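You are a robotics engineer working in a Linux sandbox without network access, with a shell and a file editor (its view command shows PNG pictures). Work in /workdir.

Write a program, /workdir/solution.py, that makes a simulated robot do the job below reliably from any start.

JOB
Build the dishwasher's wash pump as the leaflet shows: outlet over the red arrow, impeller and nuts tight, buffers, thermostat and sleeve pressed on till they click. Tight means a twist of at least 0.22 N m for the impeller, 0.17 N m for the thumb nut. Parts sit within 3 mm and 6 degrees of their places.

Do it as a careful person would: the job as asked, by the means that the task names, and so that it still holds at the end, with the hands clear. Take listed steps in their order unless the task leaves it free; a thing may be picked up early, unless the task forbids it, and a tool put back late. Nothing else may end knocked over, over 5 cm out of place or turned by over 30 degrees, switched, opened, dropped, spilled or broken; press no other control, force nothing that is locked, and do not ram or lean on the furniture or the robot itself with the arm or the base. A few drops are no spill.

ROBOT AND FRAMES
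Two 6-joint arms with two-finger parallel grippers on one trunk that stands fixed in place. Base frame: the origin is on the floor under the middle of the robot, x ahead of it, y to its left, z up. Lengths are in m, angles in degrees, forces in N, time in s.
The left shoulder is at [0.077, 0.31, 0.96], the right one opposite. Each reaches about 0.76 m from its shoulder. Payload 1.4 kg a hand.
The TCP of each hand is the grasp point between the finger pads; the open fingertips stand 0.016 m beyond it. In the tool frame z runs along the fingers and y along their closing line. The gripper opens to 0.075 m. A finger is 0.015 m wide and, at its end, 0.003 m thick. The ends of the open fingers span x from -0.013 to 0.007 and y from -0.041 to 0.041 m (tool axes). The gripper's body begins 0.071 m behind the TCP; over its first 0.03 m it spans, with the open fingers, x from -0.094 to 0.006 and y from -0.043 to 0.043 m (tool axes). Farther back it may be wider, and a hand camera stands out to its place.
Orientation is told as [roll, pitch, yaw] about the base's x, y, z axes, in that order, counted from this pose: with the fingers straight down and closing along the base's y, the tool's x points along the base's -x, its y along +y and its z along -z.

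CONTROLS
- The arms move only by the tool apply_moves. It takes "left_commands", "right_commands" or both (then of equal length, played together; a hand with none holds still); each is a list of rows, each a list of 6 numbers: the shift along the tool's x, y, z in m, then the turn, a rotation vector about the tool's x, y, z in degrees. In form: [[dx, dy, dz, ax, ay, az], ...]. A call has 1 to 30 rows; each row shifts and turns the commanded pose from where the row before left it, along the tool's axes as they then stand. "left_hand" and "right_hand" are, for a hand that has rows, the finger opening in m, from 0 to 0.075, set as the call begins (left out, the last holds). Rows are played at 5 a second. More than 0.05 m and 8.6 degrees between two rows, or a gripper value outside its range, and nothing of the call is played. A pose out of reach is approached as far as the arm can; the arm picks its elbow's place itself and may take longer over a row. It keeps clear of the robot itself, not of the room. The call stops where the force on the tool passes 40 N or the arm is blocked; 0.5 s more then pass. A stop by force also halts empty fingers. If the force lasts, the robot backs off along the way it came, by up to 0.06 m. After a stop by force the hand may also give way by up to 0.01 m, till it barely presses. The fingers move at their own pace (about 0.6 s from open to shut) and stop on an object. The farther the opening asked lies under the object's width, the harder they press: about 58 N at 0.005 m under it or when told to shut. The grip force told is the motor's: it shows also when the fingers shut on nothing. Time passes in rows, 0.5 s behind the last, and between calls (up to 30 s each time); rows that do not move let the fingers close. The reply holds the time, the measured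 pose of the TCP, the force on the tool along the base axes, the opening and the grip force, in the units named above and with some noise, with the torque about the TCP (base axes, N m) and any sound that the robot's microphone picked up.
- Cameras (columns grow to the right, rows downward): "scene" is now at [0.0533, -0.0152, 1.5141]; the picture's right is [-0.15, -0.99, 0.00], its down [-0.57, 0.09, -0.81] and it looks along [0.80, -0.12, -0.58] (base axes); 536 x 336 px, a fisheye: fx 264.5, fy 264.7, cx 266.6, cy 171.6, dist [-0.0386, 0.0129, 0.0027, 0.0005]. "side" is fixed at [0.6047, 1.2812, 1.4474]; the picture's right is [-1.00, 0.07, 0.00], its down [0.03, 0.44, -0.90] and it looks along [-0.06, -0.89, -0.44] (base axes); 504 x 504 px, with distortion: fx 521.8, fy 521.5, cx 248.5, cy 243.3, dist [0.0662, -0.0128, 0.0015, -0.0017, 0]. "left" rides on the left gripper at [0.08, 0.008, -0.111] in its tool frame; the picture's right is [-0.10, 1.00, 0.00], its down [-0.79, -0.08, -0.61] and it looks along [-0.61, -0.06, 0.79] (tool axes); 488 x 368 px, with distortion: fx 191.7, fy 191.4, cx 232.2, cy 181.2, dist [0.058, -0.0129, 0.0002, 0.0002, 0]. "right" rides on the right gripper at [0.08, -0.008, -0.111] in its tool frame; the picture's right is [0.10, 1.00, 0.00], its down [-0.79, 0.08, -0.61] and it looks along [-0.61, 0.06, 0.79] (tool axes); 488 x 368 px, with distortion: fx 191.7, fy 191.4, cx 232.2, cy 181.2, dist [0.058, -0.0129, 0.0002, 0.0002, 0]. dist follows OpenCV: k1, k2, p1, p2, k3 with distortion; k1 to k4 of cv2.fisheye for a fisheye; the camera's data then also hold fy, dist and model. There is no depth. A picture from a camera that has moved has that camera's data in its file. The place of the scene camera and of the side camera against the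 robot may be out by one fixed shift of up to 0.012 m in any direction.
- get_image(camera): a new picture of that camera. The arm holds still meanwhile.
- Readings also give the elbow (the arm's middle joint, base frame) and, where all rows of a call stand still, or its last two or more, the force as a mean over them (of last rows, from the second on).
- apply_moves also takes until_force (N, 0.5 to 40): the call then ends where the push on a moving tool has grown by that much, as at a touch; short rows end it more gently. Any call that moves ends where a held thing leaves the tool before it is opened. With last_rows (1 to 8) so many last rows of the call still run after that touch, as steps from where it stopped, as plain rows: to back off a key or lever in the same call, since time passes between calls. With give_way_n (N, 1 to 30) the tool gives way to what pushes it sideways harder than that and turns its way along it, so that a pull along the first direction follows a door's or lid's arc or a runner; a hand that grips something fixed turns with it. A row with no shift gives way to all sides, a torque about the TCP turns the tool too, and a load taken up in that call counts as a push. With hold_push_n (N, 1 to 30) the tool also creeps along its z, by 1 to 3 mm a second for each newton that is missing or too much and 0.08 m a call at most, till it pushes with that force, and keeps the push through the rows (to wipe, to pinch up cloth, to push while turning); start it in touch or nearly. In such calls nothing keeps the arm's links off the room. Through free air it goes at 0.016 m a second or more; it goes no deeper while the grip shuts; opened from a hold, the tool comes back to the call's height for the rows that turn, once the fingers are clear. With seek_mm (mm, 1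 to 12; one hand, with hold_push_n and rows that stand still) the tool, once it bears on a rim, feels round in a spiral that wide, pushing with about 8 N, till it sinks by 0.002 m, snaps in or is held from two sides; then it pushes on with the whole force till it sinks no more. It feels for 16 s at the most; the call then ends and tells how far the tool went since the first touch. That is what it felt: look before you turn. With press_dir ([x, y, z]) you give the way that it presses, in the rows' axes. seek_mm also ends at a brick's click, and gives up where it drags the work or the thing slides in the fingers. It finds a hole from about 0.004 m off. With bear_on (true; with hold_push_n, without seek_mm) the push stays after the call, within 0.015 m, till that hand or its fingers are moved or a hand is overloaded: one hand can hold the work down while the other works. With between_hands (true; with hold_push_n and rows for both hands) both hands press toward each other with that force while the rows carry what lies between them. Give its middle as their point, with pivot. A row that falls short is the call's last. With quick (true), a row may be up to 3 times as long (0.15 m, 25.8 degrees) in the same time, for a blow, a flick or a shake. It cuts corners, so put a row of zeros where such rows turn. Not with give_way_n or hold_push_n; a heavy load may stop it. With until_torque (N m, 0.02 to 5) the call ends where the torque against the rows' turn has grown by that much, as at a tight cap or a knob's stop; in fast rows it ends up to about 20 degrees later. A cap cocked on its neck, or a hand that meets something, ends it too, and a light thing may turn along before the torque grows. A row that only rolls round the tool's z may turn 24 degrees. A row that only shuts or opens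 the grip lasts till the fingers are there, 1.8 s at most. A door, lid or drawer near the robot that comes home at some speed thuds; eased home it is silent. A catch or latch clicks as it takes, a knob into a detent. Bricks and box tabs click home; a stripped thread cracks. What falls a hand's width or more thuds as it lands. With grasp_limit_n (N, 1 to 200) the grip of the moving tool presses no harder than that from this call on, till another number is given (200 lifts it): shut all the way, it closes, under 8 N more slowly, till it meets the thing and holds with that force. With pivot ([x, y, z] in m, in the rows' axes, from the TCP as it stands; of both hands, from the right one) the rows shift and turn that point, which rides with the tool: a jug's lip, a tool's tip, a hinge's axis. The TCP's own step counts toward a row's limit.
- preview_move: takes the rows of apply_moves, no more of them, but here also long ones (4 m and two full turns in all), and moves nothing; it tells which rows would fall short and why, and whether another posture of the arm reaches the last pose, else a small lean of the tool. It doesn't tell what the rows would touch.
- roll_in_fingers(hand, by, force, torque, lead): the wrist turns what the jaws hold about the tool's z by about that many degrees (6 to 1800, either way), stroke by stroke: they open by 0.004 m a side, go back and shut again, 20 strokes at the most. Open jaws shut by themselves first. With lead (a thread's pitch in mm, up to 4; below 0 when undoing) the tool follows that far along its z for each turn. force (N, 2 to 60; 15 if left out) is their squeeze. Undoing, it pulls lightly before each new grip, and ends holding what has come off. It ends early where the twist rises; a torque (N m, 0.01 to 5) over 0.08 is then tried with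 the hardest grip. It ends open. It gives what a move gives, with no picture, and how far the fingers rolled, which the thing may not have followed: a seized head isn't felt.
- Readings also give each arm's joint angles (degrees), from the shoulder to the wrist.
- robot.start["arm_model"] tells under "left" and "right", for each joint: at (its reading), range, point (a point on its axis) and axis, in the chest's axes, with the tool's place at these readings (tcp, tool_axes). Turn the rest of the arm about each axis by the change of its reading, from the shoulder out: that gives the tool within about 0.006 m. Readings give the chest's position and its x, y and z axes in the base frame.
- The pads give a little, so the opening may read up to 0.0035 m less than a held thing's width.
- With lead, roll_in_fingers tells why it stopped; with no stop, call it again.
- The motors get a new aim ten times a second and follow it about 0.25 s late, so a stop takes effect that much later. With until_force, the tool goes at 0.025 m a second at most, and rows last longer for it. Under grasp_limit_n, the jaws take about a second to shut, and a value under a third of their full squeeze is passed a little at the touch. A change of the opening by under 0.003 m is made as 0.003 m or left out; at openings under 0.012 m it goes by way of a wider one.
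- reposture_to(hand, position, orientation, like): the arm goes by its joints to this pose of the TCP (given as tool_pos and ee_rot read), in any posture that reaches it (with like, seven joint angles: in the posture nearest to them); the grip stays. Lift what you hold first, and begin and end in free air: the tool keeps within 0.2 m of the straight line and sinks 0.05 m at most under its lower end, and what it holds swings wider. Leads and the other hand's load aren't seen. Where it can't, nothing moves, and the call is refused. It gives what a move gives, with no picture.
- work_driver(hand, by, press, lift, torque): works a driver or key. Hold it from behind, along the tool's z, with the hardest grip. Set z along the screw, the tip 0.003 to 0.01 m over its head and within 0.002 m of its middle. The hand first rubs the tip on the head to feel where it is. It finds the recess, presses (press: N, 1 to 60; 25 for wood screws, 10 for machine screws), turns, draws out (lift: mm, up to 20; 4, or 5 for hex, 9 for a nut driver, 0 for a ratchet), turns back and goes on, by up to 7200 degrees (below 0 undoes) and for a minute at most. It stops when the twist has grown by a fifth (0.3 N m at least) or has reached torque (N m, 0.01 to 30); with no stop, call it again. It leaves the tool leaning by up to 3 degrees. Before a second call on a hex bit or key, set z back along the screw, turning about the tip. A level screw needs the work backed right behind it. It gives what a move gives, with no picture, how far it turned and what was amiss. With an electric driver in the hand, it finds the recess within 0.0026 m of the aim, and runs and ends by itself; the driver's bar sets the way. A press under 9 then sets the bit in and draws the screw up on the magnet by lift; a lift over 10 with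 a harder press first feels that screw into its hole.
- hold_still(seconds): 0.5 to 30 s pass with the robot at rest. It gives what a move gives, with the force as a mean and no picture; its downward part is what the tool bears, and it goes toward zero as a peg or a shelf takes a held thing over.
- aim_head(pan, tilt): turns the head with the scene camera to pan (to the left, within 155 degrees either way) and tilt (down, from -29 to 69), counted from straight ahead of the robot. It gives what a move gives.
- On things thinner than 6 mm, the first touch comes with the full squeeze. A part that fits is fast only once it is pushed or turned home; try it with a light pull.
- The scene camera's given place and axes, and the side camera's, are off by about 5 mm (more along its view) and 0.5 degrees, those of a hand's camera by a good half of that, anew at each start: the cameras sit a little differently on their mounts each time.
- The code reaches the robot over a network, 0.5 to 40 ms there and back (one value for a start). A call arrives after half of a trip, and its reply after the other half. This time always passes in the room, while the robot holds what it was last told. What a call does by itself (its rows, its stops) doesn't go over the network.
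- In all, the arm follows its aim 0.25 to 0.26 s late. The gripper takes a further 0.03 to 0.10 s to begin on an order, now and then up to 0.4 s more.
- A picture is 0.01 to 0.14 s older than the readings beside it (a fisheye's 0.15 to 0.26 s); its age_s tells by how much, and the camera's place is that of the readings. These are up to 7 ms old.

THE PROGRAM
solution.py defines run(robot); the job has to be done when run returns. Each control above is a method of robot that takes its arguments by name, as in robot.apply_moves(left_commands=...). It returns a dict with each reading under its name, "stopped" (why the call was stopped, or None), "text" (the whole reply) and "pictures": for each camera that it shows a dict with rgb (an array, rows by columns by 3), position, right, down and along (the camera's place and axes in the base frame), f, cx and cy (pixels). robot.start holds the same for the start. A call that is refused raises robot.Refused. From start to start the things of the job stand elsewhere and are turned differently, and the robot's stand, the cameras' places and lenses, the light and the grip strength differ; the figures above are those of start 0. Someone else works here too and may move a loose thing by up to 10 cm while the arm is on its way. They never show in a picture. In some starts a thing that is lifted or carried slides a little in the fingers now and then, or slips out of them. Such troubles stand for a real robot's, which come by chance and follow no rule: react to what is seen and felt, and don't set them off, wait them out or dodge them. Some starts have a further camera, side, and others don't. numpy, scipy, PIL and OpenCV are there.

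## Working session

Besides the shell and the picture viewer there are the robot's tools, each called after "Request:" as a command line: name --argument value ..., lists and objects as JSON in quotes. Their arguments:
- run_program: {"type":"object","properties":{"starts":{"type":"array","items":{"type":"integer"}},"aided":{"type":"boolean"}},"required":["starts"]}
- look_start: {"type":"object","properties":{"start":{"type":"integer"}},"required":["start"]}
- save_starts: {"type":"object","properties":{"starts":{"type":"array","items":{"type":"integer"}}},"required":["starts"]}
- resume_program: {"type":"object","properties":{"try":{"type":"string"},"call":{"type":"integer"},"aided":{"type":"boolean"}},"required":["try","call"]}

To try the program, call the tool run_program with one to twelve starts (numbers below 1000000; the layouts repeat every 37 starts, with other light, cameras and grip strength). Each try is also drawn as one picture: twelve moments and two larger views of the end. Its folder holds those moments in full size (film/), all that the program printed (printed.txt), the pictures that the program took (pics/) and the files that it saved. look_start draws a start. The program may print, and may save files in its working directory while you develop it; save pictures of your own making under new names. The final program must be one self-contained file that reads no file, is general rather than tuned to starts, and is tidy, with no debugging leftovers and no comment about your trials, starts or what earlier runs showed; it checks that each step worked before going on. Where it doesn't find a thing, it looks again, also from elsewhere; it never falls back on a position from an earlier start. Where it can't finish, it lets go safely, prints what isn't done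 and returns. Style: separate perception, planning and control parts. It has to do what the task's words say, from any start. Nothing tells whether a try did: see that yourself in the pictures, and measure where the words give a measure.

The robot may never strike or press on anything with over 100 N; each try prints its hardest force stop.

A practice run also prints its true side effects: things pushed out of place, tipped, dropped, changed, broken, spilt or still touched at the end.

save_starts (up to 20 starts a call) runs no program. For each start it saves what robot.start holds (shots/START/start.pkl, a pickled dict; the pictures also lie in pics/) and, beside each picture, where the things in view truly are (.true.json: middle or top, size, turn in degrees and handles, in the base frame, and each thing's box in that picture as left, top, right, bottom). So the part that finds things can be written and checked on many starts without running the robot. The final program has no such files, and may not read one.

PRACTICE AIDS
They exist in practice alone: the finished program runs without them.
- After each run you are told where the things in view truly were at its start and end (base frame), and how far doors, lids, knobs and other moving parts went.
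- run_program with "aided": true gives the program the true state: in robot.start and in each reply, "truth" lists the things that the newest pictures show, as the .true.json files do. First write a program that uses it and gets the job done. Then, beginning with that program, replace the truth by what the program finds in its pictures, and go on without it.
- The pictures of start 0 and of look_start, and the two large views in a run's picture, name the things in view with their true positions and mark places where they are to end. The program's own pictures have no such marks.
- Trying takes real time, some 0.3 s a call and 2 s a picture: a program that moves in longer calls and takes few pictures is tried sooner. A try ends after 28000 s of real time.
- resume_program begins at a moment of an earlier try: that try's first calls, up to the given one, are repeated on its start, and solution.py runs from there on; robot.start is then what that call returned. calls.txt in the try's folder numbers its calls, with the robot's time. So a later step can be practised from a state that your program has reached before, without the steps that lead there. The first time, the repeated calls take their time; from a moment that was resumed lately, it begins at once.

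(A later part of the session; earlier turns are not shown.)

```bash
cd /workdir && grep -v -E "creep|look " runs/011_start7/notes.txt | cut -c1-190 | head -120
```

```text
   6    7.1 motor 0.60 [ 0.9  0.7 -0. ]
   9   11.7 outlet [0.5  0.45 0.5 ]
   9   11.7 survey missing ['slinger', 'sleeve']
  12   20.3 survey missing ['slinger', 'sleeve']
  15   23.4 survey missing ['sleeve']
  18   26.2 survey missing ['sleeve']
  21   29.5 survey missing ['sleeve']
  23   33.2 survey missing ['sleeve']
  26   40.4 survey missing ['sleeve']
  28   43.7 lost thermostat 0.07
  29   43.7 survey missing ['sleeve']
  31   47.5 survey missing ['sleeve']
  33   50.0 survey missing ['sleeve']
  33   50.0 motor at [505.15 115.31 739.97] want [390.83  76.22 740.  ]
  38   60.6 refit nut 0.39 0.55
  40   63.0 at grip motor [ 0.78 -0.74 -1.53] [-0.11 -0.18  0.59]
  41   63.7 at grip motor [ 1.89 -0.6   1.57] [-0.19 -0.57  0.22]
  42   64.4 at grip motor [ 1.26 -0.76  0.96] [-0.18 -0.41  0.28]
  44   66.3 gripped motor 7.60 55.20
  45   67.6 drag 0.00 8.29 [14.56  2.35 -3.98] [-3.09 -1.96  0.34] [-0.65 -1.03  0.05]
  46   69.0 drag 3.55 9.79 [12.6   4.37 -5.79] [-3.66 -2.32  0.4 ] [-0.98 -1.84  0.19]
  47   70.3 drag 4.21 11.29 [14.13  5.19 -7.39] [-3.86 -2.71  0.71] [-0.99 -1.81  0.31]
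  48   71.6 drag 4.53 12.79 [13.61  5.85 -8.15] [-4.72 -3.19  0.94] [-0.91 -1.72  0.46]
  49   73.0 drag 5.50 14.29 [14.59  6.26 -6.44] [-6.36 -3.9   1.04] [-0.96 -1.64  0.68]
  50   74.3 drag 7.28 14.96 [15.42  5.58 -8.22] [-12.48  -6.56   1.18] [-1.16 -0.73  0.45]
  51   75.6 drag 13.94 14.49 [16.82  4.58 -7.79] [-23.75 -11.82   1.29] [-0.99 -0.36  0.17]
  52   76.9 drag 26.30 14.40 [16.49  4.08 -7.57] [-33.47 -15.61   1.38] [-0.99 -0.56  0.18]
  53   78.3 drag 36.72 14.49 [16.01  4.48 -7.44] [-42.23 -19.44   1.39] [-0.94 -0.55  0.28]
  54   79.6 drag 46.26 14.61 [15.53  4.14 -7.67] [-51.   -22.96   1.52] [-0.95 -0.62  0.18]
  55   80.9 drag 55.69 14.38 [16.55  3.45 -8.36] [-61.62 -26.25   1.59] [-0.87 -0.4   0.28]
  56   82.3 drag 66.81 14.49 [15.9   3.58 -7.84] [-70.45 -29.68   1.5 ] [-0.89 -0.53  0.26]
  57   83.6 drag 76.27 14.46 [15.52  4.14 -7.62] [-80.01 -33.14   1.4 ] [-0.83 -0.66  0.36]
  58   84.9 drag 86.43 14.50 [16.14  4.12 -7.87] [-89.28 -36.21   1.71] [-0.79 -0.67  0.37]
  59   86.3 drag 96.20 14.71 [15.57  4.1  -7.11] [-97.69 -39.38   1.52] [-0.72 -0.61  0.39]
  60   87.6 drag 105.18 14.35 [15.66  4.07 -7.93] [-108.66  -43.68    1.63] [-0.83 -0.6   0.33]
  61   88.9 drag 116.95 13.98 [15.8   3.2  -7.76] [-114.51  -45.4     1.53] [-0.75 -0.44  0.19]
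  65   92.7 motor now [398.35  67.77 740.  ] -1.08
  65   92.7 STEP 4 152.49
  65   92.7 plan seal plate left 17.73 motor lean 21.99 heading -1.08
  71  100.6 at grip seal plate [-1.03 -0.3  -3.15] [ 0.01  0.3  -0.55]
  72  101.5 at grip seal plate [0.04 0.34 0.23] [ 0.08  0.27 -0.31]
  73  102.9 gripped seal plate 28.80 36.60
  75  104.0 in hand [-1.05  0.07 -0.22] [0.18 0.19 0.21]
  78  109.0 refit seal plate 0.37 0.47
  78  109.0 cams ['left', 'right']
  79  110.9 lowered 69 [  0.86  -0.55 -66.91] [1.2, -1.1, 1.7]
  81  110.9 align 0.93 [0.8  0.34] [ 0.48 -0.16 -0.32] h 67.01 doubt 0.23
  82  112.4 align 0.74 [ 0.72 -0.03] [ 0.35 -0.09 -0.19] h 66.19 doubt 0.50
  83  113.2 align 0.52 [0.48 0.07] [ 0.4   0.02 -0.19] h 66.10 doubt 0.50
  84  113.9 align 0.59 [ 0.42 -0.41] [ 0.33  0.08 -0.03] h 65.21 doubt 0.52
  86  114.7 align 0.25 [ 0.12 -0.21] [0.37 0.22 0.07] h 64.94 doubt 0.23
  87  116.1 threaded? 66 -1.24 [-0.45 -0.07] [0.1, 0.8, 0.7]
  89  117.9 lowered 69 [ -1.88   2.03 -72.61] [-2.8, 2.4, -0.3]
  91  117.9 align 3.36 [-1.92  2.76] [0.79 0.49 0.16] h 73.00 doubt 0.21
  92  119.5 align 0.44 [-0.16  0.4 ] [0.16 0.09 0.12] h 73.22 doubt 0.65
  93  120.3 align 0.28 [-0.13  0.25] [ 0.07 -0.05 -0.  ] h 72.81 doubt 0.69
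  94  120.3 align 0.46 [ 0.42 -0.18] [-0.04 -0.14  0.07] h 72.40 doubt 0.22
  95  121.4 align 0.65 [ 0.55 -0.33] [-0.13 -0.16  0.1 ] h 72.10 doubt 0.22
  96  122.1 align 0.56 [ 0.44 -0.33] [-0.14 -0.17  0.1 ] h 71.97 doubt 0.22
  97  123.0 align 0.73 [-0.65 -0.28] [-0.27  0.08 -0.17] h 71.97 doubt 0.29
  99  123.7 align 0.90 [-0.36  0.82] [ 0.03 -0.05 -0.08] h 71.55 doubt 0.21
 100  124.9 align 0.94 [-0.89  0.32] [-0.14  0.08  0.05] h 71.44 doubt 0.43
 101  125.6 align 0.39 [ 0.28 -0.27] [-0.3  -0.18  0.02] h 71.13 doubt 0.45
 102  126.3 align 0.49 [-0.23  0.43] [-0.27 -0.21 -0.01] h 70.63 doubt 0.45
 104  127.1 refit nut 0.38 0.49
 104  127.1 align 0.58 [-0.37  0.45] [-0.28 -0.18  0.06] h 70.77 doubt 0.20
 105  128.5 align 2.22 [-1.59 -1.53] [-0.57 -0.01 -0.3 ] h 70.59 doubt 0.27
 106  129.2 align 0.97 [-0.93 -0.26] [-0.56  0.04 -0.1 ] h 70.78 doubt 0.38
 107  129.9 align 0.68 [-0.63  0.23] [-0.55  0.05 -0.11] h 70.77 doubt 0.38
 109  131.6 threaded? 66 -0.25 [0.51 1.98] [-2.0, 2.0, 1.3]
 112  132.5 align 5.50 [ 3.94 -0.28] [-0.44 -1.2  -3.91] h 69.08 doubt 0.20
 113  133.9 align 2.45 [-2.12  1.18] [-0.79  0.02 -0.3 ] h 75.64 doubt 0.76
 114  134.7 align 0.90 [-0.62  0.65] [-0.91 -0.08  0.1 ] h 77.80 doubt 0.80
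 115  135.4 align 1.65 [ 1.44 -0.8 ] [-1.25 -0.54  0.13] h 77.07 doubt 0.81
 117  136.1 align 0.48 [0.43 0.2 ] [-1.11 -0.31  0.1 ] h 77.86 doubt 0.22
 118  137.3 align 1.22 [-0.03  1.21] [-0.97 -0.04  0.12] h 78.51 doubt 0.29
 119  138.0 align 0.93 [0.92 0.1 ] [-1.19 -0.3   0.02] h 78.51 doubt 0.62
 120  138.7 align 1.35 [-1.16 -0.67] [-1.32  0.17 -0.21] h 79.65 doubt 0.69
 122  139.5 align 1.07 [-1.04  0.23] [-0.82  0.23 -0.04] h 81.94 doubt 0.21
 123  140.6 align 1.32 [-0.09  1.31] [-0.83  0.28  0.1 ] h 82.63 doubt 0.32
 124  141.3 align 0.49 [-0.43  0.23] [-1.05  0.43  0.05] h 83.25 doubt 0.51
 125  142.1 align 0.49 [-0.43  0.23] [-1.05  0.43  0.05] h 83.25 doubt 0.51
 127  142.8 align 0.44 [-0.38 -0.22] [-1.1   0.4   0.01] h 83.22 doubt 0.19
 128  144.0 align 0.38 [0.01 0.38] [-1.05  0.39 -0.03] h 83.12 doubt 0.19
 129  144.7 align 1.84 [ 1.77 -0.45] [-1.18 -0.03  0.2 ] h 82.92 doubt 0.59
 130  145.4 align 1.41 [ 1.09 -0.9 ] [-1.27  0.08 -0.04] h 82.79 doubt 0.60
 132  147.1 threaded? 66 -0.28 [-0.5   0.19] [-4.0, 4.4, 0.6]
 134  149.2 lowered 69 [  1.05  -1.19 -66.24] [2.1, -2.7, -0.9]
 136  149.2 align 1.12 [ 1.09 -0.25] [-0.04 -0.5   0.1 ] h 65.97 doubt 0.19
 137  150.5 align 0.88 [ 0.64 -0.6 ] [ 0.07 -0.4  -0.02] h 65.67 doubt 0.34
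 138  151.2 align 0.79 [ 0.42 -0.67] [ 0.07 -0.35 -0.03] h 65.79 doubt 0.34
 139  152.0 align 0.75 [ 0.33 -0.67] [ 0.08 -0.34 -0.03] h 65.79 doubt 0.34
 141  152.7 align 0.64 [ 0.26 -0.59] [ 0.1  -0.33 -0.01] h 65.89 doubt 0.19
 142  153.9 align 2.40 [-1.95  1.4 ] [ 0.64  0.33 -0.03] h 66.63 doubt 0.41
 143  154.7 align 1.40 [-1.08  0.88] [ 0.54  0.18 -0.  ] h 66.91 doubt 0.66
 144  155.4 align 0.64 [-0.09  0.63] [0.48 0.1  0.06] h 67.70 doubt 0.68
 146  156.1 align 0.23 [-0.18  0.14] [0.45 0.05 0.02] h 67.50 doubt 0.20
 147  157.6 threaded? 66 0.85 [ 1.47 -0.99] [-1.5, 1.0, -0.4]
 150  158.5 align 4.91 [ 3.88 -3.01] [ 0.05 -1.05  0.03] h 70.00 doubt 0.19
 151  159.9 align 1.98 [ 1.89 -0.56] [ 0.31 -0.7   0.12] h 73.33 doubt 0.56
 152  160.6 align 1.06 [-0.92  0.52] [ 0.37 -0.49 -0.12] h 74.49 doubt 0.64
 153  161.4 align 0.49 [-0.07 -0.47] [ 0.17 -0.69 -0.13] h 74.32 doubt 0.66
 155  162.1 align 0.26 [-0.17 -0.19] [ 0.23 -0.69 -0.04] h 74.42 doubt 0.22
 156  163.5 threaded? 66 -3.56 [-0.77  0.45] [-3.1, 0.9, -0.6]
 157  164.6 lowered 46.44 [ -0.35  -1.44 -46.17] [4.0, -2.7, -0.8]
 158  165.7 lowered 30.17 [ -0.17   0.35 -30.88] [0.7, 0.1, 1.2]
 159  166.9 lowered 14.88 [  0.24  -0.23 -15.95] [1.0, 0.8, 1.2]
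 160  168.0 lowered -0.05 [-0.77  0.24 -0.93] [0.2, 0.1, 1.8]
 161  168.9 lowered -3 [-1.11  0.75 -0.12] [0.1, 0.6, 4.4]
 161  168.9 down False 0.12
 163  168.9 refit seal plate 0.47 0.56
 163  168.9 SEATED seal plate [ 0.33 -1.72  0.41] [-0.49 -0.02 -0.64]
 169  173.4 RESULT seal plate [ 0.42 -0.83  0.15] [ 0.28 -0.36  0.15] z 62.15
 169  173.4 STEP 9 331.78
 169  173.4 plan heater tube left 19.79 seal plate lean 14.83 heading -33.63
 180  183.3 at grip heater tube [ 0.82  0.03 -0.51] [-0.14 -0.06  1.55]
 181  184.7 gripped heater tube 71.10 27.00
 183  185.9 in hand [-0.92  0.    0.5 ] [-0.43 -0.37 -1.64]
 186  191.1 refit heater tube 0.32 0.53
 186  191.1 cams ['left', 'right']
```

```bash
cd /workdir && grep -l turn runs/010*/notes.txt; grep -E "turn |stroke|range|free h|down" $(grep -l "turn " runs/010*/notes.txt | head -1) | cut -c1-210 | tail -50
```

```text
runs/010_start15/notes.txt
 408  355.3 turn 30.00 h 4.29 yawlag -0.29 tq [0.07, -0.06, 0.02] F [-1.94 -2.19  3.84] lag [ 0.23  1.59  0.48  0.66 -0.6  -0.58] w 50.90
 409  357.0 turn 60.00 h 4.80 yawlag -0.40 tq [-0.03, 0.05, 0.07] F [-3.6  -3.37  2.64] lag [ 0.32  2.03 -0.28  1.64 -0.41 -0.88] w 50.90
 410  358.8 turn 90.00 h 4.44 yawlag -0.01 tq [0.02, 0.03, 0.05] F [-3.38 -4.07  2.85] lag [ 0.27  1.82  0.    1.06  0.1  -0.49] w 50.90
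 411  360.5 turn 120.00 h 3.71 yawlag -0.38 tq [-0.15, 0.1, 0.05] F [-2.94 -2.67  2.69] lag [-0.    2.   -0.57  0.84  1.17 -1.06] w 50.90
 413  360.5 stroke 0 h 4.23 [-0.29  0.59]
 416  363.5 free h 4.35 [0.17 0.11 0.  ]
 419  373.1 turn 150.00 h 4.77 yawlag -0.02 tq [0.05, -0.01, 0.07] F [3.7  0.54 3.45] lag [ 0.39  0.06  1.33 -1.26 -1.19 -0.61] w 50.90
 420  374.8 turn 180.00 h 4.87 yawlag -0.01 tq [-0.01, 0.19, 0.07] F [3.41 0.57 4.24] lag [ 0.53  0.31  0.9  -0.57 -1.16 -0.52] w 50.90
 421  376.5 turn 210.00 h 4.17 yawlag -0.11 tq [0.11, 0.08, 0.09] F [-4.02 -3.88  3.8 ] lag [ 0.35  1.87  0.19  0.23 -0.88 -0.45] w 50.90
 422  378.3 turn 240.00 h 4.59 yawlag -0.04 tq [0.3, -0.09, 0.02] F [-4.22 -3.33  3.61] lag [ 0.25  1.75  0.55 -0.08 -0.67 -0.28] w 50.90
 423  380.0 turn 270.00 h 4.00 yawlag -0.06 tq [0.1, -0.01, 0.02] F [-3.88 -3.93  3.27] lag [ 0.22  1.8   0.17  0.49 -0.49 -0.35] w 50.90
 424  381.9 turn 300.00 h 3.53 yawlag 0.19 tq [0.14, -0.23, 0.01] F [-4.39 -3.99  2.67] lag [-0.    1.18  1.17 -0.38  0.65 -0.28] w 50.90
 426  381.9 stroke 1 h 3.41 [-0.2   0.49]
 429  385.0 free h 3.16 [ 0.6  -0.24  0.  ]
 432  394.5 turn 330.00 h 3.26 yawlag -0.11 tq [0.01, 0.19, 0.08] F [4.09 0.93 4.11] lag [ 0.28 -0.15  1.45 -1.1  -1.31 -0.47] w 50.90
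 433  396.2 turn 360.00 h 3.58 yawlag 0.26 tq [0.06, 0.33, 0.08] F [4.31 1.46 3.53] lag [ 0.39  0.25  0.73  0.15 -1.15 -0.01] w 50.90
 434  398.0 turn 390.00 h 3.15 yawlag -0.21 tq [0.08, 0.12, 0.07] F [-1.05 -1.84  4.23] lag [ 0.4   1.61  0.32  0.65 -1.   -0.53] w 50.90
 435  399.7 turn 420.00 h 3.34 yawlag -0.23 tq [0.15, 0.09, 0.07] F [-3.39 -3.63  3.22] lag [ 0.33  1.69  0.18  0.92 -0.72 -0.54] w 50.90
 436  401.4 turn 450.00 h 2.73 yawlag 0.05 tq [0.38, -0.22, 0.1] F [-4.3  -4.31  2.69] lag [ 0.37  1.45  0.54  0.51 -0.58 -0.34] w 50.90
 437  403.2 turn 480.00 h 1.90 yawlag 0.73 tq [0.16, -0.27, 0.03] F [-5.01 -4.4   1.67] lag [ 0.04  0.85  1.45 -0.75  0.5   0.32] w 50.90
 439  403.2 stroke 2 h 2.71 [-0.39  0.78]
 442  406.2 free h 2.55 [0.44 0.53 0.  ]
 445  415.7 turn 510.00 h 2.41 yawlag 0.16 tq [-0.04, 0.27, 0.08] F [5.41 1.6  4.01] lag [ 0.18  0.02  1.1  -0.4  -1.4   0.02] w 50.90
 446  417.4 turn 540.00 h 2.59 yawlag -0.25 tq [0.04, 0.06, 0.06] F [2.22 0.43 3.88] lag [ 0.38  0.07  1.01  0.21 -1.41 -0.46] w 50.90
 447  419.2 turn 570.00 h 2.21 yawlag -0.12 tq [0.06, -0.12, 0.06] F [-3.79 -3.37  3.32] lag [ 0.33  1.52  0.48  0.83 -0.79 -0.45] w 50.90
 448  420.9 turn 600.00 h 2.64 yawlag -0.28 tq [0.18, 0.05, 0.08] F [-4.09 -3.78  3.41] lag [ 0.3   1.69  0.15  1.3  -0.4  -0.69] w 50.90
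 449  422.6 turn 630.00 h 2.27 yawlag 0.14 tq [0.29, -0.18, 0.06] F [-3.92 -4.32  2.5 ] lag [ 0.36  1.52  0.44  0.76 -0.07 -0.34] w 50.90
 450  424.4 turn 660.00 h 1.55 yawlag 0.31 tq [0.06, -0.12, 0.05] F [-1.24 -1.34  3.08] lag [ 0.03  1.24  0.72 -0.    1.1  -0.15] w 50.90
 452  424.4 stroke 3 h 1.83 [-0.59  1.05]
 455  427.4 free h 2.34 [0.13 0.41 0.  ]
 458  436.9 turn 690.00 h 2.71 yawlag -0.38 tq [-0.01, 0.06, 0.07] F [4.23 0.86 3.14] lag [ 0.24 -0.42  1.82 -1.36 -1.43 -0.7 ] w 50.90
 459  438.6 turn 720.00 h 2.73 yawlag -0.09 tq [0.02, 0.03, 0.07] F [2.98 0.75 3.51] lag [ 0.35 -0.12  1.3  -0.28 -1.22 -0.36] w 50.90
 460  440.3 turn 750.00 h 2.28 yawlag -0.42 tq [0.07, 0.02, 0.1] F [-3.41 -2.64  3.63] lag [ 0.36  1.51  0.39  0.8  -0.96 -0.75] w 50.90
 461  442.1 turn 780.00 h 2.85 yawlag -0.20 tq [0.2, -0.02, 0.08] F [-4.17 -3.76  3.67] lag [ 0.29  1.67  0.11  1.22 -0.41 -0.61] w 50.90
 462  443.8 turn 810.00 h 2.58 yawlag -0.05 tq [0.11, -0.13, 0.02] F [-4.07 -3.85  2.79] lag [ 0.28  1.57  0.23  1.   -0.03 -0.49] w 50.90
 463  445.5 turn 840.00 h 1.75 yawlag -0.01 tq [0.03, -0.03, 0.05] F [-4.63 -4.4   1.88] lag [ 0.03  1.6  -0.07  0.65  1.1  -0.6 ] w 50.90
 465  445.5 stroke 4 h 1.49 [-0.4   0.75]
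 468  448.5 free h 1.66 [-0.05  0.59  0.  ]
 471  457.9 turn 870.00 h 1.44 yawlag 0.10 tq [-0.02, 0.05, 0.04] F [3.53 1.06 4.02] lag [ 0.42 -0.16  1.48 -1.04 -1.54 -0.28] w 50.90
 472  459.7 turn 900.00 h 1.73 yawlag 0.09 tq [0.05, 0.31, 0.09] F [3.89 0.22 4.24] lag [ 0.46  0.11  1.13 -0.33 -1.27 -0.23] w 50.90
 473  461.4 turn 930.00 h 1.11 yawlag -0.10 tq [0.11, 0.11, 0.08] F [-2.25 -2.15  4.62] lag [ 0.37  1.37  0.91  0.03 -0.95 -0.39] w 50.90
 474  463.7 turn 960.00 h 1.71 yawlag -0.13 tq [0.42, -0.1, 0.09] F [-3.4  -3.5   3.71] lag [ 0.37  1.55  0.63  0.47 -0.72 -0.47] w 50.90
 475  465.4 turn 990.00 h 1.27 yawlag -0.37 tq [0.0, 0.1, 0.09] F [-3.05 -3.08  3.11] lag [ 0.36  1.87 -0.09  1.22 -0.61 -0.79] w 50.90
 476  467.2 turn 1020.00 h 0.42 yawlag 0.38 tq [0.36, -0.43, 0.04] F [-5.86 -5.34  1.6 ] lag [ 0.06  1.24  0.82 -0.1   0.65 -0.05] w 50.90
 478  467.2 stroke 5 h 0.94 [-0.32  0.56]
 481  470.0 free h 0.95 [0.08 0.54 0.  ]
 484  479.5 turn 1050.00 h 1.47 yawlag -0.26 tq [-0.12, 0.36, 0.14] F [4.89 1.78 3.35] lag [ 0.3  -0.42  1.5  -0.88 -1.48 -0.58] w 51.30
 485  481.8 turn 1080.00 h 1.28 yawlag -1.96 tq [0.0, 0.14, 0.4] F [2.57 0.17 1.76] lag [ 0.5  -0.21  0.89  0.47 -2.16 -2.18] w 50.90
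 486  483.5 turn 1110.00 h 0.79 yawlag -2.12 tq [0.12, 0.05, 0.39] F [-0.59 -1.75  0.69] lag [ 0.42  0.57  0.68  3.38 -1.51 -2.45] w 50.50
 488  483.5 stroke 6 h 1.06 [-0.74 -0.3 ]
```

```bash
cd /workdir && for d in runs/010_* runs/011_start7 runs/011_start15 runs/011_start3; do echo == $d; grep -E "plan |threaded|RESULT|TROUBLE|SEEK|CLICK" $d/notes.txt | cut -c1-130 | awk '{ $1="";$2=""; print }' | sed -e 's/  */ /g' | cut -c1-75 | paste -sd'|' | cut -c1-2600; done
```

```text
== runs/010_start15
 plan slinger left 18.79 motor lean 22.00 heading -31.82| threaded? 51 -2.45 [-1.38 1.73] [-2.8, 3.0, 0.2]| CLICK False| RESULT slinger [0.25 2.22 1.19] [ 0.01 -0.03 -0. ] z 53.19| plan seal plate left 16.02 motor lean 35.99 heading -2.01| threaded? 66 -6.51 [0.83 0.28] [-4.6, 5.1, -2.4]| RESULT seal plate [-0.32 -0.84 -0.08] [-0.08 -0.35 -0.14] z 61.92| plan seal seat left 17.94 motor lean 21.99 heading -46.87| threaded? 36.50 0.32 [-1.33 1.64] [2.8, -1.9, 2.5]| threaded? 36.50 0.56 [-1.9 1.44] [-2.4, 1.1, 1.4]| threaded? 36.50 -2.40 [ 0.18 -0.73] [4.9, -2.0, 0.1]| CLICK False| RESULT seal seat [-0.74 0.25 0.93] [-0.41 -0.05 0. ] z 67.43| plan spring seal left 20.02 motor lean 21.98 heading -32.00| threaded? 24.50 -1.27 [0.47 0.07] [1.0, 0.1, 2.3]| threaded? 24.50 -1.16 [-0.07 0.54] [-2.4, 2.4, -0.5]| threaded? 24.50 -0.86 [-0.48 -0.04] [3.6, -3.0, 1.2]| threaded? 24.50 -1.25 [-0.27 -0.49] [0.4, -2.0, 1.4]| threaded? 24.50 -1.29 [ 0.47 -0.08] [-5.2, 4.0, 1.6]| threaded? 24.50 1.26 [-2.09 1.08] [5.2, -5.4, 1.6]| threaded? 24.50 -1.06 [ 0.88 -0.25] [-0.5, 0.6, 2.6]| threaded? 24.50 -1.79 [0.09 0.23] [-6.6, 4.9, 4.0]| threaded? 24.50 -7.91 [ 1.19 -2.04] [-2.6, 2.6, -0.6]| CLICK False| RESULT spring seal [ 0.94 -4.22 -2.02] [0.79 2.4 0. ] z 76.48| plan impeller right 19.34 motor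 lean 28.99 heading 58.06| RESULT impeller [ 0.13 -0.12 1.1 ] [ 0.04 -0.05 0. ] z 93.10
== runs/010_start2
 plan housing right 17.84 motor lean 15.00 heading -16.77| threaded? 16.70 -5.90 [0.96 0.23] [-0.6, -1.1, -0.7]| RESULT housing [-1.02 0.46 -7.39] [-0.11 0.18 -0.1 ] z 63.11| plan thermostat right 20.31 housing lean 70.17 heading 43.33| threaded? 9 -3.84 [-0.71 -0.59] [-0.6, -0.8, 1.4]| TROUBLE a move was cut short: stopped in row 4 (right hand): the arm was b| or f.height(th,seat)>3: note('CLICK',f.press(side,th,seat,32 if kind else 
== runs/010_start29
 plan seal plate left 15.81 motor lean 36.00 heading 6.87| threaded? 66 -4.87 [0.3 0.64] [-1.0, 1.1, 0.0]| RESULT seal plate [-0.11 -0.02 0.44] [ 0.19 -0.45 -0.06] z 62.44| plan gasket left 16.07 seal plate lean 35.76 heading -38.00| RESULT gasket [ 0.98 -0.83 6.53] [-1.01 -0.98 -0. ] z 73.48| plan heater tube left 19.14 seal plate lean 14.86 heading -37.25| threaded? 9.50 -4.16 [-0.11 0.59] [-1.9, 0.9, -1.1]| RESULT heater tube [ 0.65 -0.1 0.04] [-0.07 0.21 -0. ] z 66.96| plan guide ring left 20.49 heater tube lean 15.05 heading -31.08| threaded? 14.50 -3.74 [-0.24 0.23] [-4.7, 3.0, 0.1]| RESULT guide ring [-0.72 0.14 -5.47] [-0.04 -0.26 0. ] z 89.44| plan housing right 18.71 motor lean 36.02 heading 23.47| threaded? 16.70 -2.98 [-0.24 -0.35] [-1.9, -1.4, -0.5]| CLICK False| RESULT housing [0.31 0.34 3.39] [-0.27 0.19 0.3 ] z 73.89
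== runs/010_start3

== runs/011_start7
 plan seal plate left 17.73 motor lean 21.99 heading -1.08| threaded? 66 -1.24 [-0.45 -0.07] [0.1, 0.8, 0.7]| threaded? 66 -0.25 [0.51 1.98] [-2.0, 2.0, 1.3]| threaded? 66 -0.28 [-0.5 0.19] [-4.0, 4.4, 0.6]| threaded? 66 0.85 [ 1.47 -0.99] [-1.5, 1.0, -0.4]| threaded? 66 -3.56 [-0.77 0.45] [-3.1, 0.9, -0.6]| RESULT seal plate [ 0.42 -0.83 0.15] [ 0.28 -0.36 0.15] z 62.15| plan heater tube left 19.79 seal plate lean 14.83 heading -33.63| threaded? 9.50 -3.47 [-0.67 0.01] [-1.5, 0.4, -0.2]| RESULT heater tube [ 1.37 0.42 -0.11] [-0.49 -0.11 -0. ] z 66.62| plan housing right 20.68 motor lean 21.97 heading 26.49| plan housing right 20.30 bench lean 22.00 heading 15.00| plan housing right 20.63 motor lean 21.97 heading 26.29| threaded? 16.70 -4.38 [0.06 0.11] [0.2, 0.9, 0.2]| RESULT housing [-0.01 -0.43 -3.19] [-0.38 -0.08 0.47] z 67.31| plan thermostat right 16.68 housing lean 59.97 heading -199.13| SEEK 8 4 t 10.00 {stopped:stopped in row 2 (right hand): it sank and bears| TROUBLE a move was cut short: out of reach| note('CLICK',f.press(side,th,seat,28))
== runs/011_start15
 plan slinger left 18.81 motor lean 22.00 heading -34.88| SEEK 8 4 t 2.10 {stopped:stopped in row 2 (left hand): the held thing left| RESULT slinger [ 3.98 -12.2 9.02] [0.53 0.16 0. ] z 61.02| plan seal plate left 13.56 motor lean 36.00 heading -50.03| threaded? 66 -5.47 [0.97 0.04] [-0.4, 1.6, 0.6]| RESULT seal plate [ 1.08 -0.31 0.19] [ 0.14 -0. -0.04] z 62.19| plan seal seat left 17.70 motor lean 21.99 heading -35.25| SEEK 8 4 t 19.90 {stopped:None the left tool went since the first touch:[0| RESULT seal seat [ 0.97 -0.21 0.21] [0.58 0.1 0. ] z 66.71| plan spring seal left 20.21 motor lean 21.99 heading -35.75| SEEK 8 4 t 3.80 {stopped:stopped in row 2 (left hand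): it sank and bears a| RESULT spring seal [ -0.73 0.82 -14.14] [2.61 3.15 0. ] z 64.36
== runs/011_start3
 plan buffer right 19.17 motor lean 36.00 heading 63.21| SEEK 8 4 t 13.70 {stopped:stopped in row 2 (right hand): it sank and bears| CLICK False| TROUBLE a move was cut short: stopped in row 1 (right hand): the force on | plan buffer right 15.69 motor lean 41.99 heading 18.07| plan buffer right 15.56 motor lean 41.99 heading 18.05| TROUBLE a move was cut short: out of reach| plan capacitor right 18.71 motor lean 35.99 heading 33.05| SEEK 8 4 t 19.60 {stopped:None the right tool went since the first touch:[| RESULT capacitor [0.66 1.23 0.58] [ 0.18 0.01 -0. ] z 8.88
```

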